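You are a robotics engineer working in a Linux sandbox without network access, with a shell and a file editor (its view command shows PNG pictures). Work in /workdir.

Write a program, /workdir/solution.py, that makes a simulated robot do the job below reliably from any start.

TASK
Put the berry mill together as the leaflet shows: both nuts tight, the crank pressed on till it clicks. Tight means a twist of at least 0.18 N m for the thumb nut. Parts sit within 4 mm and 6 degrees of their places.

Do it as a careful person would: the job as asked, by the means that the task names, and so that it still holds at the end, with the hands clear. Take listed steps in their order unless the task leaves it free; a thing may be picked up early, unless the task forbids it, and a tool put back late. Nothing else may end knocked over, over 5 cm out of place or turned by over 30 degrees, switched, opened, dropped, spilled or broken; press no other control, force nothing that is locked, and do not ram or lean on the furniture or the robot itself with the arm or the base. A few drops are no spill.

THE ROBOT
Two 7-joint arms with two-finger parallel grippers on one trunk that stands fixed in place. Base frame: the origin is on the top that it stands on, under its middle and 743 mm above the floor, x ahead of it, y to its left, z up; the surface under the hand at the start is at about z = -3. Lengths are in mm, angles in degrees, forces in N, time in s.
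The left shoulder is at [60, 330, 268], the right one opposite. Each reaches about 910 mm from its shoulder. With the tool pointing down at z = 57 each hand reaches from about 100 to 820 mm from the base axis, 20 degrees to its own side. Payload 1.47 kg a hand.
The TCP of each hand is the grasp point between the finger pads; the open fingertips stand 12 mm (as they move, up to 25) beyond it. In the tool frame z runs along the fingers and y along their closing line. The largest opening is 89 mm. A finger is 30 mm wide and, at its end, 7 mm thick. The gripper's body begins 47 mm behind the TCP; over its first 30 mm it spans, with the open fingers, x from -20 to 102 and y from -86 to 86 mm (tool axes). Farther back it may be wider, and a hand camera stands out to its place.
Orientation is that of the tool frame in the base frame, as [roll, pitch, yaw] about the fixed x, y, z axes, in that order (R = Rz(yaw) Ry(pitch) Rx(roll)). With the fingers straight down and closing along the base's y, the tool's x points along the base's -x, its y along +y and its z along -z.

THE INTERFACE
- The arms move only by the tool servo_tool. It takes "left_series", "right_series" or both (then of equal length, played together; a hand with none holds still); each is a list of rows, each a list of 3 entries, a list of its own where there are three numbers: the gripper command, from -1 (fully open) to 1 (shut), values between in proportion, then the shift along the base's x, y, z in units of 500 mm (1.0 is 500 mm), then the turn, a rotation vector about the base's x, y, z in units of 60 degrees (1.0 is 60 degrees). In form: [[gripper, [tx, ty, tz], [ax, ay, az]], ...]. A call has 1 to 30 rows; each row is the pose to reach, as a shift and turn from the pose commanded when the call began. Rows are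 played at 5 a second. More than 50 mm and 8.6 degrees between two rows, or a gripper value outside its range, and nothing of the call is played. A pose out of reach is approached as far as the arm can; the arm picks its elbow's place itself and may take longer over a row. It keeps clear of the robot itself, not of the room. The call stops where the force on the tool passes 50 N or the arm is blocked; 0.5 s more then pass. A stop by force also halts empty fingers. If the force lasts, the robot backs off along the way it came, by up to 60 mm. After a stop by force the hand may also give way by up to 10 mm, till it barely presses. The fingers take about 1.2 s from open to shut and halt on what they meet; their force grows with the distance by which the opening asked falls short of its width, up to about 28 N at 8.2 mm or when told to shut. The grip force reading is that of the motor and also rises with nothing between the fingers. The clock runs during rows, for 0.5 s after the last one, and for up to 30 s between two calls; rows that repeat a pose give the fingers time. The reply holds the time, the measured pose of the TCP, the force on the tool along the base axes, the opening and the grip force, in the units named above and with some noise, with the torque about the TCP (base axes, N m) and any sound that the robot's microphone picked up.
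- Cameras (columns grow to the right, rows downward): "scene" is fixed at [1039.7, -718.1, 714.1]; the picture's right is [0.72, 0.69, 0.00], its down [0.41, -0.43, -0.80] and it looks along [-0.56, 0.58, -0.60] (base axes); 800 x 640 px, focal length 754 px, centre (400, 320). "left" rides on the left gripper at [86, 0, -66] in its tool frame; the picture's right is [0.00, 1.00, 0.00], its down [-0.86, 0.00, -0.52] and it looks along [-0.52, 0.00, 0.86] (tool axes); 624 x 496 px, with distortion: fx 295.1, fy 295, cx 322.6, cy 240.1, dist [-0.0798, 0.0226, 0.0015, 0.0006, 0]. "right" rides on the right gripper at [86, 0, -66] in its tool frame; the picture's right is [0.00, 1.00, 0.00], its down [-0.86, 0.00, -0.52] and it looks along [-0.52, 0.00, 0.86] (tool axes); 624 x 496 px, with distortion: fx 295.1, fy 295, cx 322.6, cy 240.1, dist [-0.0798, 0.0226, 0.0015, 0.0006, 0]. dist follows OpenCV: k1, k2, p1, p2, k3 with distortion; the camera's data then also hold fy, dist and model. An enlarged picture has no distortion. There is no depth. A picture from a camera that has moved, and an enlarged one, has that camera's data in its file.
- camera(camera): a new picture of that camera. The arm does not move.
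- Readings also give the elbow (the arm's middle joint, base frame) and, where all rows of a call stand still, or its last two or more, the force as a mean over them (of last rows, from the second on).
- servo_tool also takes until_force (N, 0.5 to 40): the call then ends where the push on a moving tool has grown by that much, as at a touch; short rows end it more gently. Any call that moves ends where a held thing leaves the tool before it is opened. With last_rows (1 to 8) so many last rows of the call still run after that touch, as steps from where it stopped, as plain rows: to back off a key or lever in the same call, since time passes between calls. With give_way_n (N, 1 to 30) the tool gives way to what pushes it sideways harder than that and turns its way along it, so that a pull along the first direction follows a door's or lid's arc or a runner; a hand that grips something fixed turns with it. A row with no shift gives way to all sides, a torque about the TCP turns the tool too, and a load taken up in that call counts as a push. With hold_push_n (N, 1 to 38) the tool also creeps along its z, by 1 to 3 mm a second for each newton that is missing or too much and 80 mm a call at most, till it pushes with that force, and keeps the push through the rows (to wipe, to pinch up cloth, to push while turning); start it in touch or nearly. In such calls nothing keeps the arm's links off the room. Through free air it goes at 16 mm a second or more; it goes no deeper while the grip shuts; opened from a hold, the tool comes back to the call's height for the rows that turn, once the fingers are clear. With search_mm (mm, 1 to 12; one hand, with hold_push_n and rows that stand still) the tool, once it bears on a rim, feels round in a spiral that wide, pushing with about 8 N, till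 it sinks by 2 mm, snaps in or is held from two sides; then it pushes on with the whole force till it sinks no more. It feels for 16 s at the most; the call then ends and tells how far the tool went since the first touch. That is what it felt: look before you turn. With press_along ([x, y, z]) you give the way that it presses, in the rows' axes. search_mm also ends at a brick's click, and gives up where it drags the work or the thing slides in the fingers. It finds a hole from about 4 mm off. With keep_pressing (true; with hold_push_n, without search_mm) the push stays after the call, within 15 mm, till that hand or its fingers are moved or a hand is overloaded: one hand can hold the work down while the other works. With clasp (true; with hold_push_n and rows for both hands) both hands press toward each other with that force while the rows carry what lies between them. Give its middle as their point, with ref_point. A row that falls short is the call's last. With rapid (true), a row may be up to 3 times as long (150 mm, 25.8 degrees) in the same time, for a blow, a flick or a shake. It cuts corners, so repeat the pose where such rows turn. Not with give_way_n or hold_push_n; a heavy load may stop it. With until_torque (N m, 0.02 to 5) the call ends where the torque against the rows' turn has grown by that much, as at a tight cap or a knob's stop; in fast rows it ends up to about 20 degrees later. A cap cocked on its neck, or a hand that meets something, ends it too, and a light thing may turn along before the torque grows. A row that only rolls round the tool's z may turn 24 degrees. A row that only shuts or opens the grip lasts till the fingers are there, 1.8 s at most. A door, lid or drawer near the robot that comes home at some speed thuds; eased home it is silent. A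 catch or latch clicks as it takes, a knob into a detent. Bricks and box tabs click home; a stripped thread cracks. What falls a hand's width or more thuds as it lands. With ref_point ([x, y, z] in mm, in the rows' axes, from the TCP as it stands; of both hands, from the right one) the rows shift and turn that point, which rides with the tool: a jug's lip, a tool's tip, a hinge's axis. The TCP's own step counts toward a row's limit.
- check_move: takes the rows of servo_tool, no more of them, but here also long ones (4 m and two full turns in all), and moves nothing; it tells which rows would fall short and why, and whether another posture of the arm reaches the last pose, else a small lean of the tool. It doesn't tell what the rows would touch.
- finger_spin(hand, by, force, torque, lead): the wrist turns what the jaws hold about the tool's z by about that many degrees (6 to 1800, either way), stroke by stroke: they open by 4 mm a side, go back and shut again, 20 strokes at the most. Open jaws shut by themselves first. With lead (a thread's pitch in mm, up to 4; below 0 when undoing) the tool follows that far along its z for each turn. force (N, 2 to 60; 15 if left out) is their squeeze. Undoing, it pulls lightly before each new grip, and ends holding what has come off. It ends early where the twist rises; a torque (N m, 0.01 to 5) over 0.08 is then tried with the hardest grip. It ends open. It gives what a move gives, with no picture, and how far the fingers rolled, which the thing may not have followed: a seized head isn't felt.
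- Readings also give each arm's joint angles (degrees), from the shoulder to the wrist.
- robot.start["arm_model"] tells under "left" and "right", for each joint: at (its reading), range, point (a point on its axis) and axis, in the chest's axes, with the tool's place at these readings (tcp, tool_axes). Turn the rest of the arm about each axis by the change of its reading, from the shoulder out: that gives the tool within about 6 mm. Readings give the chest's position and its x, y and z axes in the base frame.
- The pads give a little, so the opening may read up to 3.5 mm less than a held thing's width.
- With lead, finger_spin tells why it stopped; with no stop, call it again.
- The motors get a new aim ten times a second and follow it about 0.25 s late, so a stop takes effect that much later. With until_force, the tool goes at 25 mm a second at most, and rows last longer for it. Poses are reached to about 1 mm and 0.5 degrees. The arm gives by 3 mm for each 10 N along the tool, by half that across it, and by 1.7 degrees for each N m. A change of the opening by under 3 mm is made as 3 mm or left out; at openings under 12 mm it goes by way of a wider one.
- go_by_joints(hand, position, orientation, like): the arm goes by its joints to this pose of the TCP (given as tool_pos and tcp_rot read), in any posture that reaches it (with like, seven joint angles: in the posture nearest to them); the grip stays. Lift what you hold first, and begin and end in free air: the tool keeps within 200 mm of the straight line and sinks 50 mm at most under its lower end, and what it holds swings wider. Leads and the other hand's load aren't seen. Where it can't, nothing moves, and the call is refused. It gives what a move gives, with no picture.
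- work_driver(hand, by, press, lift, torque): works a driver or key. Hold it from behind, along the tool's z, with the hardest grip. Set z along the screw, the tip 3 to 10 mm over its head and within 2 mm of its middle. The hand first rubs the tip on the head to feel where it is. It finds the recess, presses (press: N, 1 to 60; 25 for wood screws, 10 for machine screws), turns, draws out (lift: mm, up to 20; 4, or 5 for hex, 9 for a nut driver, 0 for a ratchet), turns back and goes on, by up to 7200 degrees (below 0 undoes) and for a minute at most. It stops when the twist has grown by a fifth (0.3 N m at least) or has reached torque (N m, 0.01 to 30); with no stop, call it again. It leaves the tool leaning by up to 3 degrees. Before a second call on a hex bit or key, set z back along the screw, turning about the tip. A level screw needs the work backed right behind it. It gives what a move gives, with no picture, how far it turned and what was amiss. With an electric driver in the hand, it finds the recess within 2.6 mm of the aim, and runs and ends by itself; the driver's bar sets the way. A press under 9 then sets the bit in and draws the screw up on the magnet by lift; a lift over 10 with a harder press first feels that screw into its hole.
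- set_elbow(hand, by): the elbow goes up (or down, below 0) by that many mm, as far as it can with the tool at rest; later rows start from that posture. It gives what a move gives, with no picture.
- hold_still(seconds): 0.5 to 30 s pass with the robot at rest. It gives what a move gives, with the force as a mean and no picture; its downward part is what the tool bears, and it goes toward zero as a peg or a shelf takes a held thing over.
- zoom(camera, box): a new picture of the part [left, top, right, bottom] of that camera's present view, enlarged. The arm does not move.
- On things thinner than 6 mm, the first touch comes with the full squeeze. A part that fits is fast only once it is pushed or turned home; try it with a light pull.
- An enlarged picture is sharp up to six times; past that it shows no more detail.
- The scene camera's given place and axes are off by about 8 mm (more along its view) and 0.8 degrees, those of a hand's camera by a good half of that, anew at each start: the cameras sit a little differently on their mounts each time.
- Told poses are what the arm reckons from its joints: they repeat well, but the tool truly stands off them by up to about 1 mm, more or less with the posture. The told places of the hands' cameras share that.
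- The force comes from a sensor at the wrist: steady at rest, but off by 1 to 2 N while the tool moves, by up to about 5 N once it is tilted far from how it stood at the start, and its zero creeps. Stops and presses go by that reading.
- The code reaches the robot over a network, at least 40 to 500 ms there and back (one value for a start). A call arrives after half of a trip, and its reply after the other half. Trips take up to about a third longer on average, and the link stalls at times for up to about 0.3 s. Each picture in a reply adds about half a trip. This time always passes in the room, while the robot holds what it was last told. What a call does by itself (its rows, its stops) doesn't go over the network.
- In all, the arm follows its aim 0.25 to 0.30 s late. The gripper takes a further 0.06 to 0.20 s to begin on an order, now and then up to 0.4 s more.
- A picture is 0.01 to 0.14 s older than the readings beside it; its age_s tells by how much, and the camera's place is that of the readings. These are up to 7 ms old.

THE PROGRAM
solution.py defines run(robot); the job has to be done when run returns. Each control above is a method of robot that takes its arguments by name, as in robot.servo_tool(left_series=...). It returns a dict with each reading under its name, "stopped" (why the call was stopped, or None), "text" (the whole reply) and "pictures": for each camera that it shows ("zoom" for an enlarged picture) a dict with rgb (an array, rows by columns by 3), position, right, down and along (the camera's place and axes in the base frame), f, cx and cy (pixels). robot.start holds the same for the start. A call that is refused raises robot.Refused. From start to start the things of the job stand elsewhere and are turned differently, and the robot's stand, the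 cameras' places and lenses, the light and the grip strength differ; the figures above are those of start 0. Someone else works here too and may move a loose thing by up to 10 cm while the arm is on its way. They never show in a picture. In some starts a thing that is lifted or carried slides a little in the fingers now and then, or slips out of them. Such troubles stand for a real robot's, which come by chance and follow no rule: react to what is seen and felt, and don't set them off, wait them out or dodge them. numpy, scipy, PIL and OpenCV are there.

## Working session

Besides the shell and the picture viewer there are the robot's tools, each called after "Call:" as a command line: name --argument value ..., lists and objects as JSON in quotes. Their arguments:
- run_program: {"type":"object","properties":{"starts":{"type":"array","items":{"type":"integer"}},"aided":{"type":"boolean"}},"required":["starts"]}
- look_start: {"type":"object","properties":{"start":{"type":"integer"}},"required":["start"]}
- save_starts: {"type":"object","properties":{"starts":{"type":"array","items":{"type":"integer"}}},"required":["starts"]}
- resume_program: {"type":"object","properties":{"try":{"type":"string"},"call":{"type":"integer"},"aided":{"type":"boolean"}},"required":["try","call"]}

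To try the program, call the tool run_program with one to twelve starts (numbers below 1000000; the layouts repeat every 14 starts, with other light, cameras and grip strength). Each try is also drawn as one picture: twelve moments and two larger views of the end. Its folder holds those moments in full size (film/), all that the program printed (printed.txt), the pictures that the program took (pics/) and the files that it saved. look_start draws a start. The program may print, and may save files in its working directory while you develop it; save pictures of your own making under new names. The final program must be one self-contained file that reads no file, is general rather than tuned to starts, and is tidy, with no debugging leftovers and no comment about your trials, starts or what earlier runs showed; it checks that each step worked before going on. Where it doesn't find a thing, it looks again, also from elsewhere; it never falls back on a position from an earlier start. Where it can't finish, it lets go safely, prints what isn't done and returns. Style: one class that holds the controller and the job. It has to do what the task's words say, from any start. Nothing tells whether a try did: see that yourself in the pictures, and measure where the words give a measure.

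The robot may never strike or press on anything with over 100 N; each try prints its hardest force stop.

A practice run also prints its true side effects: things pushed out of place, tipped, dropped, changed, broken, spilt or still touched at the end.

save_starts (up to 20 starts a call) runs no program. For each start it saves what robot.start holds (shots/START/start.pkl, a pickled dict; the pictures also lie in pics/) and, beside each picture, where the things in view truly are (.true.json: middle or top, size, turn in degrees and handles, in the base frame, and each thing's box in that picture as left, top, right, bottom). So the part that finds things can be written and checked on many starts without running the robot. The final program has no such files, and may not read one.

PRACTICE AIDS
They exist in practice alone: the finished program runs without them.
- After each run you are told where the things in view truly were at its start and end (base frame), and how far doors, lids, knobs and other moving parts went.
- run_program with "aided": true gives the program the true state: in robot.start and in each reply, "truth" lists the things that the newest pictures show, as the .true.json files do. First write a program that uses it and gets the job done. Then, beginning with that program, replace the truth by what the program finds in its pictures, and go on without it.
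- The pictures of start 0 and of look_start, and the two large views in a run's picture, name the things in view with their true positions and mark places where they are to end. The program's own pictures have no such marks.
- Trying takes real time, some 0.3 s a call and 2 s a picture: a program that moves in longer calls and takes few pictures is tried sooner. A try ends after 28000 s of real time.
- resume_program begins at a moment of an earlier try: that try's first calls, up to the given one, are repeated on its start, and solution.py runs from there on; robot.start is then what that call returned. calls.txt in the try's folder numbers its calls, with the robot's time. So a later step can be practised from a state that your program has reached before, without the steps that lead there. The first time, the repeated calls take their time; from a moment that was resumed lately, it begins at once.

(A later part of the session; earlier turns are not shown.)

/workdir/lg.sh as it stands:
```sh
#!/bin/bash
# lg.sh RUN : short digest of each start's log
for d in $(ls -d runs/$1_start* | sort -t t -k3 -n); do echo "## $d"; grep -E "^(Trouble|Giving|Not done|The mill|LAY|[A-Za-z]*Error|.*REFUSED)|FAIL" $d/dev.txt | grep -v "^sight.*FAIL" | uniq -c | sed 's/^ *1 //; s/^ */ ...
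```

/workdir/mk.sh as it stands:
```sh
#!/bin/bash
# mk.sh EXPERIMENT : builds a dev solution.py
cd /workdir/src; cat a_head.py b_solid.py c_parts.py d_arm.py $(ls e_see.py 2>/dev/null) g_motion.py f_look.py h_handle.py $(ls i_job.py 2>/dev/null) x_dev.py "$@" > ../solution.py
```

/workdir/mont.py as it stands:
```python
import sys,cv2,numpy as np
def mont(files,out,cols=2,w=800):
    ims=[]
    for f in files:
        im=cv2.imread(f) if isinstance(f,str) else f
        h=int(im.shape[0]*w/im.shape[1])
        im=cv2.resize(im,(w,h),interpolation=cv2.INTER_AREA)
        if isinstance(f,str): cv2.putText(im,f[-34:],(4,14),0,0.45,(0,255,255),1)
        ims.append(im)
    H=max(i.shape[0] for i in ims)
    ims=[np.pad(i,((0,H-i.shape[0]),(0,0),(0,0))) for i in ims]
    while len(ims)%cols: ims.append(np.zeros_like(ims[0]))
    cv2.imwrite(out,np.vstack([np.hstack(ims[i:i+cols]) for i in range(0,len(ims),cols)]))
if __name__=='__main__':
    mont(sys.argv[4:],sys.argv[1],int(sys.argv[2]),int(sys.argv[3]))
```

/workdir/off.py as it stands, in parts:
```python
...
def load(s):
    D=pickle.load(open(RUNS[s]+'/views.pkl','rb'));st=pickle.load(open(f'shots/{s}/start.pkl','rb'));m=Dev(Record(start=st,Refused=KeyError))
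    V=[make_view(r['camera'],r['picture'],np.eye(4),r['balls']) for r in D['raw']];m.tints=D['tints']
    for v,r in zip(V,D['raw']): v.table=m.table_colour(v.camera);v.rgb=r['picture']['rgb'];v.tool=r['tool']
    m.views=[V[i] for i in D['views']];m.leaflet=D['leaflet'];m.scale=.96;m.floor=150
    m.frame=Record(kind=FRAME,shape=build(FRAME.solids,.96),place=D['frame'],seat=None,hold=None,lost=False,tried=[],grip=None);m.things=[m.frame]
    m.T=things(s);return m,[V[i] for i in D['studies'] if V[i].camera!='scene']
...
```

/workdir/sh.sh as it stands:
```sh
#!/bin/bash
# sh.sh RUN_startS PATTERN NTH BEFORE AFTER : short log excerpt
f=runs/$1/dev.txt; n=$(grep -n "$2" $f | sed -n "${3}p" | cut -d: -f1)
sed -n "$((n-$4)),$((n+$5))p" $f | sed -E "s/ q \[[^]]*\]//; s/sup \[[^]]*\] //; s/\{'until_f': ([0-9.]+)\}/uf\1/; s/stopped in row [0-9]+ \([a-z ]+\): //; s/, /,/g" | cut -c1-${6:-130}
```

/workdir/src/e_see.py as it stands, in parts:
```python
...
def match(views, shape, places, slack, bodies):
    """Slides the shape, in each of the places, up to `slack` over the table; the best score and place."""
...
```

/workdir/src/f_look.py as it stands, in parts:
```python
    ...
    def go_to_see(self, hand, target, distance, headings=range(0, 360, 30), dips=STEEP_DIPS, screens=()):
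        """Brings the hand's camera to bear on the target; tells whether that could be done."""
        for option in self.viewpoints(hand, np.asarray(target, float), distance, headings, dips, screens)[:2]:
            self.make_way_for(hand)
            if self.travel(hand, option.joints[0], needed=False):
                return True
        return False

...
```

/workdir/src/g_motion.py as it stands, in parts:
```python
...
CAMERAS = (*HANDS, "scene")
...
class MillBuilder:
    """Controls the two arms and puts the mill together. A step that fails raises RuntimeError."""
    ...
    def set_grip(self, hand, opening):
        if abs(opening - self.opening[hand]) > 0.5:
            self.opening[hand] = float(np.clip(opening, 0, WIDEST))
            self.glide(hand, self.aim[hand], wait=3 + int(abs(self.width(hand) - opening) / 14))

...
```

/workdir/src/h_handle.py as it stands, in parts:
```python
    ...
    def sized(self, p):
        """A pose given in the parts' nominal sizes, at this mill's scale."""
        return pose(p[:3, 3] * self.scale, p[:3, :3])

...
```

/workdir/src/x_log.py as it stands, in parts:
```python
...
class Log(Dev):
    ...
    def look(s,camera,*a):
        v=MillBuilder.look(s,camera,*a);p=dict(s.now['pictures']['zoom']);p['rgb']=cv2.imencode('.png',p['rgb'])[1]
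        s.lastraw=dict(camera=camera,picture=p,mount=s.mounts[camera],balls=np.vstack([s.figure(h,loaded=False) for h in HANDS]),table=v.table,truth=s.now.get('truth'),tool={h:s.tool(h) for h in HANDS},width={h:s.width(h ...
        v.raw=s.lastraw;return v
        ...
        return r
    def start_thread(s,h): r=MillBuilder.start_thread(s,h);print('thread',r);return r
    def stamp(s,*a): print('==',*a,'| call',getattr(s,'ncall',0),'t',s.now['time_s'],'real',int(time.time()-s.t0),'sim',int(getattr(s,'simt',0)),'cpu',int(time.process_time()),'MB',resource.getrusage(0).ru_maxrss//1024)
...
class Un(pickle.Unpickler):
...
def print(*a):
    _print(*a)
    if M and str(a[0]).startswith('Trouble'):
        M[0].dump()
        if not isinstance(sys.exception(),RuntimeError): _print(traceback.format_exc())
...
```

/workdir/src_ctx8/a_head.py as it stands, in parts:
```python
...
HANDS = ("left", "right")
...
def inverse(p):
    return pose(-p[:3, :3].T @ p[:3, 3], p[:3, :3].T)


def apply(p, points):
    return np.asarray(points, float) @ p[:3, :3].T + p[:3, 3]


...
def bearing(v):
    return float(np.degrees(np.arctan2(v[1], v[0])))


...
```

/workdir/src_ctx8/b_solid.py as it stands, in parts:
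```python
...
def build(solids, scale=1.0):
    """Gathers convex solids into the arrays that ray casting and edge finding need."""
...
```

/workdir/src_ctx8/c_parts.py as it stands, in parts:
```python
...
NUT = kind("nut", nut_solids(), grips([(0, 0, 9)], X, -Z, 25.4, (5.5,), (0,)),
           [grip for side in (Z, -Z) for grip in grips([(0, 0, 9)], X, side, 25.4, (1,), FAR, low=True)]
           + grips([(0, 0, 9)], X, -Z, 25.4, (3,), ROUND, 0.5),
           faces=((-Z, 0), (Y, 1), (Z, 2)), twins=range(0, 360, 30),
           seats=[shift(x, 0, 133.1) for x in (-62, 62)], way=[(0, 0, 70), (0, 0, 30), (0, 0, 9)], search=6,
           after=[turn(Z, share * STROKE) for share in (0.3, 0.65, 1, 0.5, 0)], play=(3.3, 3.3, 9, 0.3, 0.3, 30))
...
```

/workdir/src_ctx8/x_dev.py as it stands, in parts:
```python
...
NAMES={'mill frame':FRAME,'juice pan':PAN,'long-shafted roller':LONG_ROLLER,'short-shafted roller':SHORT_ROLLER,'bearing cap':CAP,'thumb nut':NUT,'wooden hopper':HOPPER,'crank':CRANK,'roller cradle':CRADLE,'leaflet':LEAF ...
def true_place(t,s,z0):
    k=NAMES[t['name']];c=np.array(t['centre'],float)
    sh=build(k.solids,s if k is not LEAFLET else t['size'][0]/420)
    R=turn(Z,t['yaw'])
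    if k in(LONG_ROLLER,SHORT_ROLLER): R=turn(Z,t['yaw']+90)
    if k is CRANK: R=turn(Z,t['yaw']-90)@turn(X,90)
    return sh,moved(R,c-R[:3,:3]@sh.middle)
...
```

View /workdir/runs/037_start191/film.png

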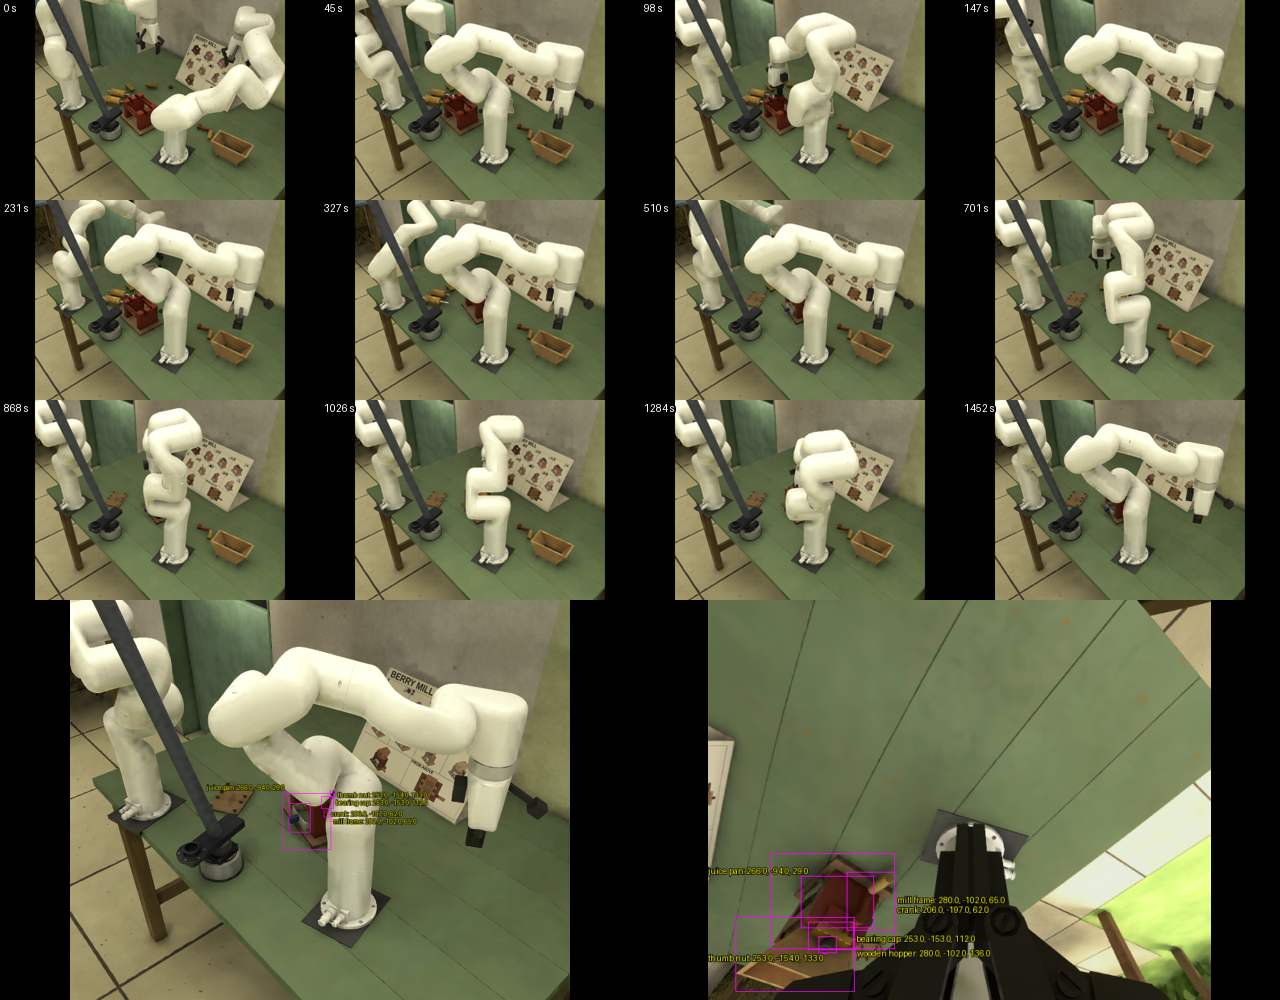

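```bash
cd /workdir && python - <<'E'
s=open('src/x_log.py').read()
s=s.replace("    def start_thread(s,h)","""    def verdict(s):
        T={}
        for c in CAMERAS:
            s.look(c)
            for t in s.now.get('truth') or []: T[t['name'],tuple(np.round(np.array(t['centre'])/10))]=t
        F=[t for t in T.values() if t['name']=='mill frame']
        if not F: return
        f=true_place(F[0],s.scale,0)[1];out=[]
        for t in T.values():
            k=NAMES.get(t['name'])
            if k and k.seats:
                c=apply(inverse(f),t['centre']);d=min((c-apply(s.sized(se),build(k.solids,s.scale).middle) for se in k.seats),key=np.linalg.norm)
                out.append(f"{k.name[:3]}{d.round().astype(int).tolist()}y{0 if k is NUT else (t['yaw']-F[0]['yaw']+45)%90-45:.0f}t{(t['tilt']+45)%90-45}".replace(' ','').replace('y0','').replace('t0',''))
        print('END',*out)
    def stand_clear(s):
        s.verdict();MillBuilder.stand_clear(s)
    def start_thread(s,h)""",1)
open('src/x_log.py','w').write(s)
E
sed -i 's/(Trouble|/(END|Trouble|/' lg.sh
n=$(ls runs/037_start191/st | sort -n | tail -1); echo $n
cat > src/x_end.py <<F

def run(robot):
    st,pics=Un(open('/workdir/runs/037_start191/st/$n','rb')).load()
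    m=Log(robot);now=m.now;aim=m.aim;op=m.opening;st.pop('raws',[]);m.__dict__.update(st);m.now=now;m.aim=aim;m.opening=op;robot.start['pictures']=pics;m.t0=time.time();m.tstep=now['time_s']
    for h in HANDS: m.set_grip(h,89)
    hub=apply(m.frame.place,np.array([95,-21,80])*m.scale);face=bearing(m.frame.place[:3,0]);i=0
    for hd,dip in ((90,88),(90,30),(-90,30),(180,40)):
        for h in HANDS:
            if m.go_to_see(h,hub,260,[face+hd+d for d in(0,10,-10)],(dip,dip+10)):
                m.look(h,hub,90);cv2.imwrite(f'end{i}.png',m.now['pictures']['zoom']['rgb'][...,::-1]);i+=1;print([t for t in m.now['truth'] if t['name']=='crank']);break
    m.verdict()
F
./mk.sh x_log.py x_end.py
```

```text
604.pkl
```

Call:
resume_program --try "037_start191" --call 625 --aided true

```text
start 191: the program ran to its end; ended at 1487 s after 17 calls; force stops 0; side effects: none; picture: runs/038_start191/film.png
truly, at the start (base frame, mm): mill frame middle [157.0, -66.0, 65.0], turned -108.0 degrees; juice pan middle [372.0, -201.0, 15.0], turned 122.0 degrees; long-shafted roller middle [189.0, 137.0, 24.0], turned -164.0 degrees; short-shafted roller middle [251.0, 169.0, 24.0], turned -164.0 degrees; bearing cap middle [337.0, 155.0, 11.0], turned -19.0 degrees; bearing cap middle [429.0, 63.0, 11.0], turned -158.0 degrees; wooden hopper middle [189.0, -540.0, 41.0], turned 178.0 degrees; thumb nut middle [489.0, -35.0, 6.0], turned 18.0 degrees; thumb nut middle [270.0, -113.0, 6.0], turned 98.0 degrees; crank middle [256.0, -379.0, 9.0], turned -74.0 degrees; leaflet middle [620.0, -234.0, 131.0], turned -107.0 degrees; roller cradle middle [216.0, 159.0, 8.0], turned -74.0 degrees
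truly, at the end (base frame, mm): mill frame middle [280.0, -102.0, 65.0], turned -118.0 degrees; juice pan middle [266.0, -94.0, 29.0], turned -118.0 degrees; long-shafted roller middle [257.0, -103.0, 93.0], turned -28.0 degrees; short-shafted roller middle [298.0, -112.0, 93.0], turned 152.0 degrees; bearing cap middle [309.0, -50.0, 112.0], turned -119.0 degrees; bearing cap middle [253.0, -153.0, 112.0], turned 62.0 degrees; wooden hopper middle [280.0, -102.0, 136.0], turned -118.0 degrees; thumb nut middle [253.0, -154.0, 133.0], turned -127.0 degrees; thumb nut middle [308.0, -50.0, 133.0], turned -44.0 degrees; crank middle [206.0, -197.0, 62.0], turned 146.0 degrees; leaflet middle [620.0, -234.0, 131.0], turned -107.0 degrees
```

```bash
cd /workdir && grep -v "^ \. " runs/038_start191/dev.txt | uniq | cut -c1-250 | tail -2; python -c "
import cv2,glob
from mont import mont
mont([cv2.imread(f) for f in sorted(glob.glob('runs/038_start191/end*.png'))],'v/a.png',2,624)"
```

```text
[{'name': 'crank', 'centre': [206.0, -197.0, 62.0], 'size': [82.0, 21.0, 82.0], 'yaw': 146.0, 'tilt': 90, 'foot_top_z': [22.0, 103.0]}]
END pan[0,0,3] lon[-3,0,1] sho[0,1,1] cap[-1,1,1]y-1 cap[-1,0,1] hop[0,0,1] nut[0,1,2] nut[0,0,2] cra[1,-1,0]y-6
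```

View /workdir/v/a.png

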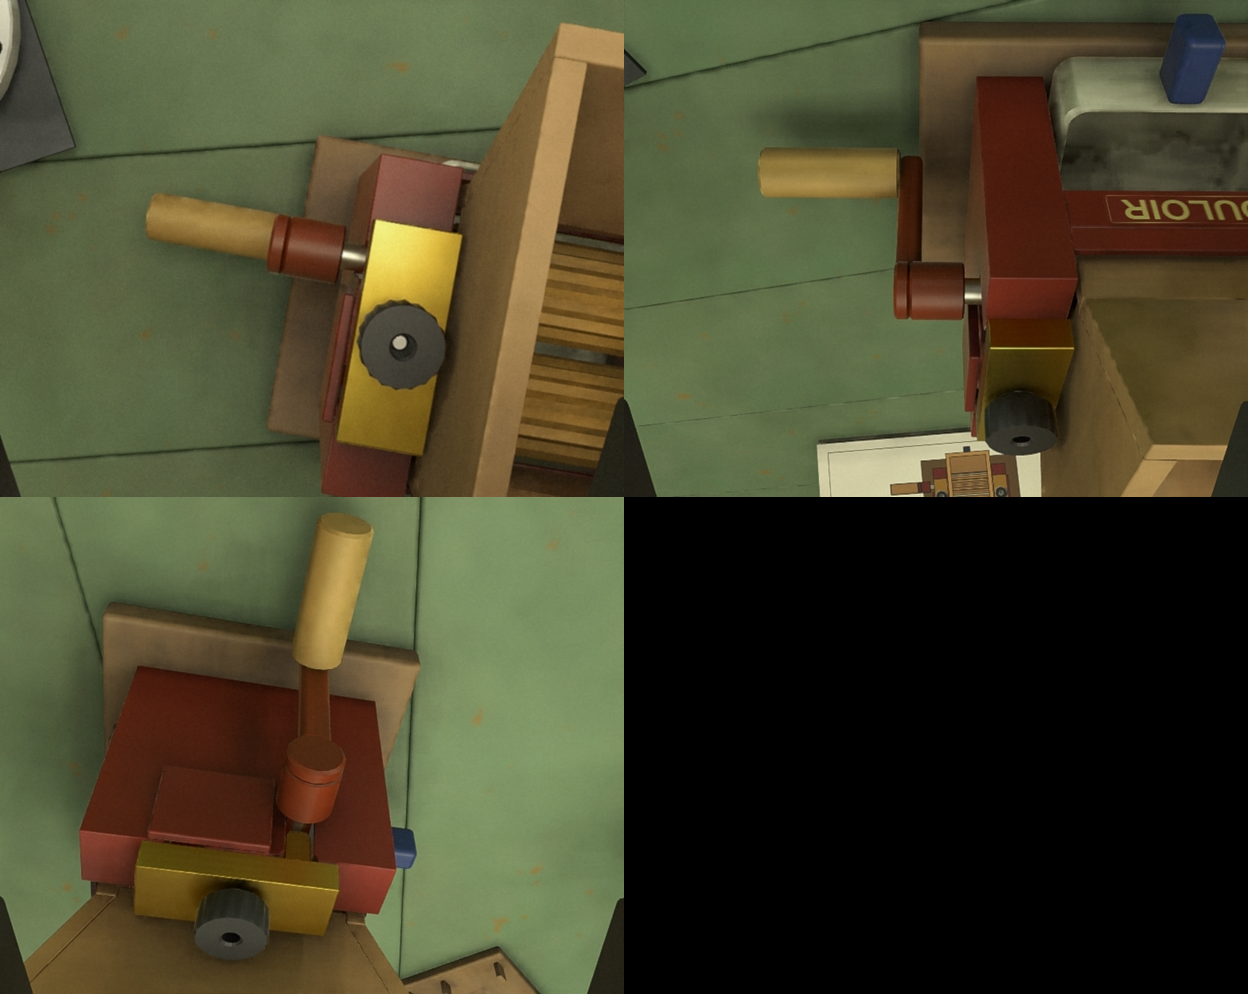

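```bash
cd /workdir && ./sh.sh 037_start186 "does not go into" 1 58 0 120 | head -32; echo; ./sh.sh 037_start156 "do not get round" 1 7 2 130; echo;  ./sh.sh 037_start191 "lies askew" 2 8 6 130
```

```text
sight #10 pan ok moved 0.9 0.2 agr [0.97 0.99] err [ 0.3 -0.2 -0.7] yaw -0.0 tilt 0
 . 81 servo   r [380.7,-489.4,98.7] F [-0.4,0.0,-0.1] w 38.4  
sight #11 pan ok moved 0.7 0.3 agr [0.96 0.82] err [ 0.3 -0.8 -0.6] yaw -0.3 tilt 0
 . 83 servo uf8  r [385.1,-481.3,39.5] F [-0.3,0.1,-0.2] w 38.4  
sight #12 pan ok moved 0.6 0.4 agr [0.9  0.55] err [ 0.  -0.5 -0.4] yaw 0.1 tilt 0
 . 85 servo   r [385.0,-481.4,39.6] F [-0.6,0.6,-0.1] w 13.7  
 . 86 servo uf9  r [385.0,-481.6,59.2] F [-0.5,0.2,-1.4] w 13.7  
 . 87 servo   r [375.7,-500.8,157.6] F [-0.3,0.2,-1.5] w 13.7  
check_hold #13 pan ok moved 3.7 1.1 agr [0.77 0.37] err [-1.1 -0.4 17.4] yaw 0.1 tilt 0
 . 89 go_by   r [499.4,-363.1,125.6] F [-0.7,0.2,-1.3] w 13.7  
begin right cost 0.1 open 18 z [-0.1   0.16 -0.98]
sight #14 frame ok moved 0.0 0.0 agr [0.52 0.04] err [-0.2 -0.3 -1.4] yaw 0.5 tilt 0
check_hold #15 pan ok moved 2.3 0.9 agr [0.7  0.36] err [ 0.3 -1.1 14.8] yaw 0.2 tilt 0
 . 92 servo   r [500.7,-365.5,73.1] F [-1.9,-0.9,6.1] w 13.7  
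sight #16 frame ok moved 0.0 0.0 agr [0.67 0.03] err [-0.2 -0.3 -1.4] yaw 0.5 tilt 0
check_hold #17 pan ok moved 1.5 0.5 agr [0.73 0.36] err [-0.  -1.3 15.3] yaw 0.5 tilt 2
 . 95 servo uf4  r [501.2,-365.8,73.1] F [-1.6,-0.7,8.5] w 13.7  
 . 96 servo uf4 STOP r [496.9,-359.6,72.7] F [-0.5,0.3,-1.0] w 14.1  ['touch']
 . 97 servo uf4  r [467.8,-309.1,68.7] F [-0.6,0.1,-1.1] w 14.1  
 . 98 servo uf4 STOP r [465.3,-304.6,66.5] F [-0.4,0.3,-1.0] w 13.7  ['touch']
 . 99 servo uf4 STOP r [462.1,-299.6,64.4] F [-0.7,0.8,-0.1] w 13.7  ['touch']
 . 100 servo uf4 STOP r [462.3,-300.1,64.3] F [-0.5,0.3,0.4] w 13.7  ['touch']
 . 101 servo   r [499.9,-364.5,126.1] F [-0.4,0.1,-1.1] w 13.7  
 . 102 servo   r [499.6,-363.6,68.8] F [-0.5,0.6,-0.4] w 14.1  
sight #18 frame ok moved 0.0 0.0 agr [0.73 0.03] err [-0.2 -0.3 -1.4] yaw 0.5 tilt 0
check_hold #19 pan ok moved 0.6 0.4 agr [0.74 0.36] err [ 1.1 -1.1 14.2] yaw -0.5 tilt 2
 . 105 servo uf4  r [499.1,-363.0,68.3] F [-0.5,0.0,-1.2] w 14.1  
 . 106 servo uf4  r [467.0,-307.3,68.8] F [-0.3,-0.1,-1.1] w 13.7  
 . 107 servo uf4 STOP r [463.7,-301.9,65.4] F [-0.4,0.2,-1.3] w 13.7  ['touch']
 . 108 servo uf4 STOP r [462.0,-299.0,63.9] F [-0.7,0.8,0.0] w 13.7  ['touch']
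 . 109 servo uf4 STOP r [461.7,-299.1,63.4] F [-0.5,0.1,-1.1] w 13.7  ['touch']
 . 110 servo   r [500.7,-363.9,125.5] F [0.1,0.1,-1.5] w 13.7  

 . 235 go_by   l [555.7,-236.3,123.0] F [-0.3,0.6,-0.6] w 88.8  
begin left cost 4.1 open 89 z [ 0.5   0.06 -0.87]
neigh #63 [0.99,0.92,0.93]
sight #64 cap ok moved 1.0 0.1 agr [0.99 1.  ] err [-1.1  0.3 -1.2] yaw 24.7 tilt 90
 . 238 servo   l [582.2,-235.4,73.4] F [-1.5,-3.4,4.4] w 88.8  
sight #65 cap ok moved 0.7 0.1 agr [0.97 1.  ] err [-0.5 -0.  -1.5] yaw -5.3 tilt 90
 . 240 servo uf8 STOP l [582.1,-235.6,72.1] F [-0.9,-1.7,1.8] w 88.8  ['touch']
Trouble: the open fingers do not get round the cap.
 . 241 servo   l [556.1,-235.8,121.4] F [-0.4,0.6,-0.5] w 88.8  
 . 245 go_by   l [542.1,-259.3,181.9] F [-0.1,0.2,0.4] w 88.8  

 . 364 servo   r [339.2,53.7,75.3] F [-0.7,0.1,0.3] w 88.8  
sight #105 cap ok moved 0.1 0.2 agr [0.98 1.  ] err [-0.3 -0.5 -0.3] yaw 11.2 tilt 90
 . 366 servo uf8  r [369.1,54.4,23.8] F [-0.5,0.2,0.1] w 88.8  
sight #106 cap ok moved 0.3 0.1 agr [0.96 1.  ] err [-0.1 -0.6 -0.3] yaw 39.5 tilt 90
 . 368 servo   r [369.0,55.1,23.9] F [-0.7,-0.2,0.2] w 68.4  
 . 369 servo uf9  r [369.4,54.5,42.9] F [-0.6,-0.1,0.1] w 68.4  
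 . 370 servo   r [308.9,52.3,127.4] F [-0.6,-0.1,-2.0] w 68.4  
check_hold #107 cap FAIL the cap lies askew in the fingers moved 0.0 0.0 agr [0.69 1.  ] err [ 1.  -0.3 17. ] yaw -2.2 tilt 89
Trouble: the cap lies askew in the fingers.
LAY cap [400.  90.  -2.] [0. 0. 1.]
 . 372 go_by   r [291.6,169.9,255.3] F [-0.5,-0.3,-2.4] w 68.4  
 . 373 go_by   r [406.4,78.7,134.3] F [-0.8,-0.2,-3.1] w 68.4  
begin right cost 1.9 open 73 z [-0.43  0.75 -0.5 ]
 . 374 servo   r [407.1,78.3,84.2] F [-1.0,-0.1,-2.6] w 68.4  
 . 375 servo uf4  r [406.8,78.4,32.3] F [-0.8,0.0,-2.8] w 68.4  
```

```bash
cd /workdir && python - <<'E'
import glob,re,numpy as np
n=0
for f in sorted(glob.glob('runs/02[5-9]_start*/dev.txt')+glob.glob('runs/03[17]_start*/dev.txt')):
    for l in open(f):
        m=re.match(r'check_hold (#\d+) ([a-z ]+?) (ok|FAIL).* moved ([\d.]+) ([\d.]+) .*agr \[([^\]]*)\] err \[([^\]]*)\] yaw (\S+) tilt (\d+)',l)
        if not m: continue
        n+=1
        e=np.array(m.group(7).split(),float)
        if 4.5<np.linalg.norm(e)<100 or float(m.group(4))>5 or float(m.group(5))>6 or m.group(3)=='FAIL': print(f[5:17].replace('_start',' '),m.group(1),m.group(2)[:5],m.group(3),m.group(4),m.group(5),e.round().astype(int),m.group(9))
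print(n)
E
```

```text
025 0/d #28 short ok 5.3 4.7 [ 0 -1 -2] 87
025 1/d #35 pan ok 5.4 1.3 [ 2  2 -3] 1
025 1/d #61 short ok 0.8 0.2 [-1  1 -4] 89
025 12/ #31 pan ok 10.9 6.4 [0 0 0] 9
025 12/ #111 crank ok 5.9 4.1 [-2 -1 -1] 89
025 2/d #24 short ok 3.5 1.6 [ 4 -2 -4] 89
025 3/d #33 pan ok 10.4 7.2 [ 0  0 -2] 7
025 3/d #51 short ok 6.4 1.5 [ 1  1 -4] 90
025 3/d #81 long  ok 5.6 2.7 [-1  0 -3] 92
025 3/d #150 nut ok 5.4 7.6 [ 0 -3 -6] 90
025 6/d #79 nut ok 0.6 0.1 [ 0 -2 -4] 1
025 8/d #15 pan ok 14.3 10.1 [1 0 1] 10
025 8/d #65 short ok 7.5 1.8 [310  34 105] 90
028 13/ #17 pan ok 7.6 5.5 [ 1 -1  6] 1
028 9/d #58 long  ok 7.5 0.2 [-3 -5 -2] 87
028 9/d #60 long  ok 0.6 0.3 [-4 -5 -2] 86
028 9/d #62 long  ok 1.1 0.2 [-2 -4 -2] 87
028 9/d #64 long  ok 4.1 1.9 [-4 -8 -1] 87
028 9/d #138 nut ok 0.5 8.8 [2 0 0] 180
028 9/d #144 nut ok 0.3 8.9 [ 1 -1  1] 180
028 9/d #156 nut ok 2.5 6.3 [ 1 -2  0] 180
028 9/d #174 nut ok 0.9 7.5 [0 0 0] 180
028 9/d #180 nut ok 1.0 8.4 [1 0 0] 180
028 9/d #210 nut ok 0.9 7.3 [1 0 0] 180
029 0/d #35 short ok 0.8 1.7 [-2  0 -8] 90
029 0/d #97 cap ok 5.7 0.5 [ 0  0 -1] 180
029 3/d #106 cap ok 5.7 0.5 [-1 -1 -2] 180
029 3/d #227 nut ok 5.0 0.7 [-1  0 -6] 180
029 3/d #229 nut ok 0.5 0.1 [ 0  0 -6] 179
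029 3/d #231 nut ok 1.0 0.3 [-1 -1 -6] 179
029 4/d #19 pan ok 5.0 3.3 [-1 -1 -4] 0
029 4/d #21 pan ok 1.2 0.3 [ 0  0 -5] 3
029 4/d #52 long  ok 5.5 2.1 [ 0 -1 -3] 90
029 4/d #105 cap ok 6.4 0.4 [-1  0 -2] 179
037 156 #79 cap ok 5.3 0.1 [ 1  0 -1] 180
037 157 #19 pan ok 5.3 4.6 [0 2 2] 0
037 186 #13 pan ok 3.7 1.1 [-1  0 17] 0
037 186 #15 pan ok 2.3 0.9 [ 0 -1 15] 0
037 186 #17 pan ok 1.5 0.5 [ 0 -1 15] 2
037 186 #19 pan ok 0.6 0.4 [ 1 -1 14] 2
037 186 #21 pan ok 1.0 0.4 [ 0 -1 12] 3
037 186 #23 pan ok 3.3 1.8 [ 1 -1  8] 4
037 186 #25 pan ok 1.0 0.5 [ 0 -1  8] 6
037 191 #37 pan ok 2.0 2.4 [0 0 6] 8
037 191 #39 pan ok 9.7 10.6 [ 0  0 -2] 10
037 191 #107 cap FAIL 0.0 0.0 [ 1  0 17] 89
910
```

```bash
cd /workdir && ls && wc -l src/*.py && cat mk.sh && cat lg.sh
```

```text
carve.py
ck.py
col.pkl
col.py
d1.py
d2.py
d3.py
d4.py
dall.sh
dev_fit.py
dry.py
ed.py
holds.pkl
holds0.pkl
holds1.pkl
k0.py
kin0.py
lg.sh
mk.sh
mkroom.py
mont.py
o1.txt
o2.txt
off.py
ov.py
pics
pr.py
res.sh
rooms.pkl
runs
sh.sh
shots
show.py
solution.py
src
src_ctx6
src_ctx7
src_ctx8
src_old
st.py
start0
t1.py
t10.py
t11.py
t12.py
t13.py
t14.py
t15.py
t16.py
t17.py
t18.py
t2.py
t20.py
t21.py
t22.py
t23.py
t24.py
t3.py
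t30.py
t31.py
t32.py
t33.py
t34.py
t35.py
t4.py
t40.py
t41.out
t41.py
t42.py
t43.py
t44.py
t45.py
t45_0.pkl
t45_1.pkl
t46.py
t47.py
t48.py
t5.py
t6.py
t60.py
t61.py
t62.py
t63.py
t64.py
t7.py
t8.py
t9.py
top.py
v
vl.py
    24 src/_x.py
    83 src/a_head.py
   119 src/b_solid.py
   164 src/c_parts.py
   233 src/d_arm.py
    35 src/e1.py
   412 src/e_see.py
   404 src/f_look.py
   298 src/g_motion.py
   265 src/h_handle.py
   301 src/i_job.py
     1 src/x0.py
    43 src/x1.py
    15 src/x10.py
     3 src/x11.py
     8 src/x12.py
    17 src/x2.py
    32 src/x3.py
    21 src/x4.py
    23 src/x5.py
    28 src/x6.py
    14 src/x7.py
    22 src/x8.py
     5 src/x9.py
    13 src/x_chaos.py
    62 src/x_dev.py
    11 src/x_end.py
    19 src/x_exp.py
   125 src/x_log.py
     6 src/x_sur.py
    43 src/xb.py
    47 src/xk.py
     4 src/z_run.py
  2900 total
#!/bin/bash
# mk.sh EXPERIMENT : builds a dev solution.py
cd /workdir/src; cat a_head.py b_solid.py c_parts.py d_arm.py $(ls e_see.py 2>/dev/null) g_motion.py f_look.py h_handle.py $(ls i_job.py 2>/dev/null) x_dev.py "$@" > ../solution.py
#!/bin/bash
# lg.sh RUN : short digest of each start's log
for d in $(ls -d runs/$1_start* | sort -t t -k3 -n); do echo "## $d"; grep -E "^(END|Trouble|Giving|Not done|The mill|LAY|[A-Za-z]*Error|.*REFUSED)|FAIL" $d/dev.txt | grep -v "^sight.*FAIL" | uniq -c | sed 's/^ *1 //; s/^ *//' | cut -c1-${2:-130}; done
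```

```bash
cd /workdir && cat src/g_motion.py
```

```text
# -------------------------------------------------------------------- job

CAMERAS = (*HANDS, "scene")
SWIVELS = (0, 35, -35, 70, -70)
ARM_MARGIN = 12.0
MOST_ROWS = 30
FALLS_SHORT = "the tool falls short"
HARDEST = 5.5  # the cost of a step beyond which the frame is better moved
NUT_TORQUE = 0.3  # N m, well over the 0.18 that counts as tight
OVERVIEWS = [(150, -170), (450, -330), (720, -150)]
FURTHER_OVERVIEWS = [(600, -560), (200, -580), (450, -30), (20, -120), (900, -200)]
STEEP_DIPS, LOW_DIPS = (70, 55, 40), (55, 70, 40)  # angles below level to look at, the liked one first
SURE, FAIRLY_SURE, STILL_THERE = 0.55, 0.4, 0.3  # how well edges and colours have to suit a thing
SLIPS = [turn(Y, angle) for angle in (0, 6, -6, 13, -13)] + [shift(x=6), shift(x=-6), shift(z=6)]


def cheapest(ways):
    return sorted(ways, key=lambda way: way.cost)


def solid(things):
    return [(thing.shape, thing.place) for thing in things]


class MillBuilder:
    """Controls the two arms and puts the mill together. A step that fails raises RuntimeError."""

    def __init__(self, robot):
        self.robot, self.now = robot, dict(robot.start)
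        self.mishaps = (RuntimeError, ValueError, robot.Refused)
        self.opening = {hand: self.width(hand) for hand in HANDS}
        self.aim = {hand: self.tool(hand) for hand in HANDS}
        self.load = {hand: None for hand in HANDS}
        self.rest, self.first_figure = {}, np.vstack([self.figure(hand) for hand in HANDS])
        self.things, self.room = [], []
        self.table, self.scale = 0.0, USUAL_SCALE
        self.frame = self.outline = self.leaflet = self.wall = None
        self.views, self.floor = [], 285.0
        self.mounts = {camera: np.eye(4) for camera in CAMERAS}
        self.tints = {camera: [] for camera in CAMERAS}
        self.way_out = {hand: [] for hand in HANDS}
        self.out_of_reach = {hand: [] for hand in HANDS}
        self.heard, self.keep_clear = [], []
        self.random = np.random.default_rng(0)

    # ---------------------------------------------------------- readings

    def call(self, control, **arguments):
        reply = getattr(self.robot, control)(**arguments)
        self.now.update(reply)
        self.heard += [line for line in reply["text"].splitlines() if line.startswith("heard")]
        for hand, thing in self.load.items():
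            if thing:
                thing.place = self.tool(hand) @ thing.hold
                if "left the tool" in (reply.get("stopped") or ""):
                    self.aim[hand] = self.tool(hand)
                    self.feel_hold(hand)
                    raise RuntimeError(f"the {thing.kind.name} slid in the fingers")
        return reply

    def feel_hold(self, hand):
        """Breaks off if the fingers have closed too far to be holding their part."""
        thing = self.load[hand]
        if self.width(hand) < max(thing.grip.width * self.scale - 6, 0.3):
            self.miss(thing, "has slipped out of the fingers")

    def miss(self, thing, how):
        """Notes that a thing has to be looked for again, first on what is beneath it, and breaks off the step."""
        self.load = {hand: None if load is thing else load for hand, load in self.load.items()}
        middle = apply(thing.place, thing.shape.middle)
        ground = middle[2] - cast(self.bodies(thing), middle, -Z[None])[0][0]
        thing.place = moved(thing.place, min(max(ground, self.table) - bottom(thing.shape, thing.place), 0) * Z)
        thing.lost = True
        raise RuntimeError(f"the {thing.kind.name} {how}")

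    def tool(self, hand):
        rotation = Rotation.from_euler("xyz", self.now[hand + "_tcp_rot"], degrees=True)
        return pose(self.now[hand + "_tool_pos"], rotation.as_matrix())

    def joints(self, hand):
        return np.array(self.now[hand + "_joint angles"])

    def width(self, hand):
        return self.now[hand + "_grip_width"]

    def force(self, hand):
        return np.array(self.now[hand + "_force"])

    def unloaded(self, hand):
        """Where the tool would stand if nothing pushed it."""
        tool = self.tool(hand)
        return tool @ pose(-(self.force(hand) @ tool[:3, :3]) * (0.15, 0.15, 0.3))

    # -------------------------------------------------- what is in the way

    def bodies(self, *without):
        """The room and the things in it, but for those named and those in the hands."""
        return self.room + solid(thing for thing in self.things if thing not in (*without, *self.load.values()))

    def scenery(self, *without):
        """What may hide something in a picture."""
        return self.room[1:] + solid(thing for thing in self.things if thing not in without and not thing.lost)

    def mill(self):
        """The frame and the parts that sit in it."""
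        return [thing for thing in self.things if thing.seat is not None]

    def loose(self):
        return [thing for thing in self.things if thing.seat is None and thing.kind.seats]

    def gear(self, hand):
        """The gripper and what it holds, as balls in the tool frame."""
        balls, load = hand_balls(self.width(hand)), self.load[hand]
        if load:
            points = apply(load.hold, skin(load.shape))
            balls = np.vstack([balls, np.c_[points, np.full(len(points), 2.0)]])
        return balls

    def figure(self, hand, joints=None, loaded=True):
        """An arm with its column and gripper, as balls in the base frame."""
        frames = link_frames(hand, self.joints(hand) if joints is None else joints)
        gear = self.gear(hand) if loaded else hand_balls(self.width(hand))
        tool = self.tool(hand)[None] if joints is None else tool_of(*frames)
        return np.vstack([column(hand), np.c_[arm_centres(hand, *frames)[0], ARM_BALLS[:, 3]],
                          np.c_[carried(tool, gear)[0], gear[:, 3]]])

    def arm_gaps(self, hand, joints, bodies, partner, gear=None):
        """For each posture, how much room the arm has to spare; with `gear`, the gripper too."""
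        frames = link_frames(hand, joints)
        arm, radii = arm_centres(hand, *frames), ARM_BALLS[:, 3]
        balls = hand_balls(WIDEST) if gear is None else gear
        ends, own, fore = carried(tool_of(*frames), balls), column(hand), ARM_LINKS >= 3
        gaps = [body_gaps(arm[:, ARM_LINKS > 0], radii[ARM_LINKS > 0], bodies) - ARM_MARGIN,
                ball_gaps(arm, radii, partner[:, :3], partner[:, 3]) - ARM_MARGIN,
                ball_gaps(ends, balls[:, 3], partner[:, :3], partner[:, 3]) - ARM_MARGIN,
                ball_gaps(ends, balls[:, 3], own[:, :3], own[:, 3]) - ARM_MARGIN,
                ball_gaps(arm[:, fore], radii[fore], own[:, :3], own[:, 3]) - ARM_MARGIN,
                ball_gaps(ends, balls[:, 3], arm[:, ARM_LINKS < 4], radii[ARM_LINKS < 4]) - ARM_MARGIN,
                ball_gaps(arm[:, ARM_LINKS > 3], radii[ARM_LINKS > 3],
                          arm[:, ARM_LINKS < 2], radii[ARM_LINKS < 2]) - ARM_MARGIN]
        if gear is not None:
            gaps.append(body_gaps(ends, balls[:, 3], bodies))
        return np.min(gaps, axis=0)

    def postures(self, hand, chains, bodies, partner=None):
        """For chains of tool poses (n, steps, 4, 4): costs (inf where none fits) and the postures along them."""
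        partner = self.figure(other(hand), self.rest.get(other(hand))) if partner is None else partner
        tools = np.repeat(chains, len(SWIVELS), axis=0)
        found, costs = np.zeros((*tools.shape[:2], 7)), np.zeros(len(tools))
        alive = np.arange(len(tools))
        joints = seed_postures(hand, chains[:, 0], SWIVELS) if len(tools) else None
        for step in range(tools.shape[1]):
            if len(alive):
                joints, solved = solve_joints(hand, tools[alive, step], joints, wrap_wrist=step == 0)
                alive, joints = alive[solved], joints[solved]
            if len(alive):
                gaps = self.arm_gaps(hand, joints, bodies, partner)
                costs[alive] = np.maximum(costs[alive], awkwardness(joints) + 2 * np.clip(1 - gaps / 28, 0, 1))
                found[alive, step] = joints
                alive, joints = alive[gaps > 0], joints[gaps > 0]
        costs = np.where(np.isin(np.arange(len(tools)), alive), costs, np.inf).reshape(-1, len(SWIVELS))
        best = np.arange(len(chains)) * len(SWIVELS) + costs.argmin(1)
        return costs.min(1), found[best]

    # ------------------------------------------------------------ moving

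    def glide(self, hand, *poses, speed=120.0, wait=1, **options):
        """Moves the tool along straight lines at about `speed` mm a second; returns why it was stopped, if it was."""
        command, steps = float(np.clip(1 - 2 * self.opening[hand] / WIDEST, -1, 1)), []
        for last, goal in zip((self.aim[hand], *poses), poses):
            distance, angle = apart(last, goal)
            count = int(max(distance, angle * 6) / (speed / 5)) + 1
            steps += [blend(last, goal, number / count) for number in range(1, count + 1)]
        steps += steps[-1:] * wait
        for first in range(0, len(steps), MOST_ROWS):
            some = steps[first:first + MOST_ROWS]
            rows = [[command, (step[:3] / 500).tolist(), (step[3:] / 60).tolist()]
                    for step in (gap(self.aim[hand], each) for each in some)]
            stopped = self.call("servo_tool", **{hand + "_series": rows}, **options)["stopped"]
            if not (stopped or "hold_push_n" in options) and apart(self.unloaded(hand), some[-1])[0] > 10:
                stopped = FALLS_SHORT
                self.out_of_reach[hand].append(steps[-1])
            self.aim[hand] = self.unloaded(hand) if stopped or "hold_push_n" in options else some[-1]
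            if stopped:
                return stopped
        return None

    def touch(self, hand, goal, speed=25.0, force=3.0):
        """Moves the tool toward the goal; tells whether it met something, twice in the same place."""
        last = None
        while self.glide(hand, goal, speed=speed if last is None else min(speed, 12), until_force=force):
            if last is not None and apart(last, self.aim[hand])[0] < 1.5:
                return True
            last = self.aim[hand]
        return False

    def set_grip(self, hand, opening):
        if abs(opening - self.opening[hand]) > 0.5:
            self.opening[hand] = float(np.clip(opening, 0, WIDEST))
            self.glide(hand, self.aim[hand], wait=3 + int(abs(self.width(hand) - opening) / 14))

    def route(self, hand, goal):
        """Postures by which the arm gets to the goal posture through free air, or None."""
        start, bodies, gear = self.joints(hand), self.bodies(), self.gear(hand)
        partner = self.figure(other(hand))
        ends = np.array([start, goal])
        need = np.minimum(self.arm_gaps(hand, ends, bodies, partner, gear) - 2, 22)
        upright = forward(hand, ends)[:, 2, 2].max() + (0.2 if self.load[hand] else 1.0)
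        floor = min(self.floor, lowest(forward(hand, ends), gear).min()) - 8

        def free(joints):
            aside = np.linalg.norm((joints[:, None] - ends) * JOINT_WEIGHTS, axis=2)
            wanted = np.minimum((need + 1.5 * aside).min(1), np.maximum(need.min(), 0) + 22).clip(None, 22)
            tools = forward(hand, joints)
            return ((self.arm_gaps(hand, joints, bodies, partner, gear) >= np.minimum(wanted, eager))
                    & (tools[:, 2, 2] <= upright) & (lowest(tools, gear) > floor))

        for count, spread, links, eager in ((0, 0, 0, 22), (50, 14, 0, 22), (120, 25, 5, 12), (300, 45, 8, 4)):
            between = start + self.random.uniform(-0.1, 1.1, (count, 1)).clip(0, 1) * (goal - start)
            between += self.random.normal(0, spread, (count, 7)) * (1, 0.7, 0.7, 0.7, 0.4, 0.5, 1)
            between += self.random.uniform(0, 35, (count, 2)) @ [(0, -1, 0, 0, 0, 1, 0), (0, 0, 0, -1, 0, 1, 0)]
            between = np.vstack([between.clip(LOWEST, HIGHEST), escapes(hand, ends, count // 5, self.random)])
            path = shortest_path(np.vstack([ends, between[free(between)]]) if count else ends, links, free)
            if path is not None:
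                return path if len(path) < 4 else shortest_path(np.vstack([ends, path[1:-1]]), len(path), free)
        return None

    def swing(self, hand, goal):
        """One joint move. Where the robot will not make it, the tool is led along the same way."""
        tool = forward(hand, goal)[0]
        angles = Rotation.from_matrix(tool[:3, :3]).as_euler("xyz", degrees=True)
        try:
            stopped = self.call("go_by_joints", hand=hand, position=tool[:3, 3].tolist(),
                                orientation=angles.tolist(), like=goal.tolist())["stopped"]
            self.aim[hand] = self.tool(hand)
        except self.robot.Refused:
            stopped = self.glide(hand, *forward(hand, np.linspace(self.joints(hand), goal, 7)[1:]), speed=180)
        if stopped:
            raise RuntimeError(f"the {hand} arm was stopped on its way")

    def travel(self, hand, goal, needed=True):
        """Brings the arm to a posture through free air; tells whether there is a way, unless one is needed."""
        self.withdraw(hand)
        for _ in range(3):
            path = self.route(hand, goal)
            if path is None:
                break
            for posture in (end for start, stop in zip(path, path[1:]) for end in legs(hand, start, stop)):
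                self.swing(hand, posture)
                if np.abs(self.joints(hand) - posture).max() > 12:
                    break
            else:
                return True
        there = max(apart(self.tool(hand), forward(hand, goal)[0])) < 5
        if needed and not there:
            raise RuntimeError(f"the {hand} arm finds no free way")
        return there

    def choose_rest(self, hand):
        """A folded posture in which the arm leaves the table to the other one."""
        folds = np.array([(heading, lift, 0, elbow, 0, 180 - elbow - lift, 0) for heading in range(-100, 91, 10)
                          for lift, elbow in ((-50, 150), (-50, 125), (-30, 100), (-20, 80), (-5, 60))], float)
        gaps = self.arm_gaps(hand, folds, self.bodies(), column(other(hand)), hand_balls(WIDEST))
        inward, low = np.clip(folds[:, 0] / 60 + 0.6, 0, 1), np.maximum(620 - forward(hand, folds)[:, 2, 3], 0)
        worth = np.minimum(gaps, 22) - np.abs(folds[:, 0] + 70) / 30 + folds[:, 3] / 20 - inward * low / 30
        worth += np.minimum(-apply(inverse(self.wall), forward(hand, folds)[:, :3, 3])[:, 1], 220) / 15
        self.rest[hand] = folds[worth.argmax()]

    def parked(self, hand):
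        return np.abs(self.joints(hand) - self.rest[hand]).max() < 8

    def make_way_for(self, hand):
        """Parks the other arm."""
        if not self.parked(other(hand)):
            self.travel(other(hand), self.rest[other(hand)])

    def withdraw(self, hand):
        """Leads the tool back into free air by the way that was noted when it went in."""
        poses, self.way_out[hand] = self.way_out[hand], self.way_out[hand][-1:]
        if poses:
            self.glide(hand, *poses, speed=80)
        self.way_out[hand] = []

    def begin(self, ways, alone=True):
        """Brings a hand to the start of the first of the ways that it can get to; returns that way."""
        barred = []
        for way in ways:
            if len(barred) < 5 and all(np.abs(way.joints[0] - each).max() > 25 for each in barred):
                if alone:
                    self.make_way_for(way.hand)
                self.withdraw(way.hand)
                if not self.load[way.hand]:
                    self.set_grip(way.hand, way.opening)
                if self.travel(way.hand, way.joints[0], needed=False):
                    return way
                barred.append(way.joints[0])
        raise RuntimeError("no hand finds a free way to the work")
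```

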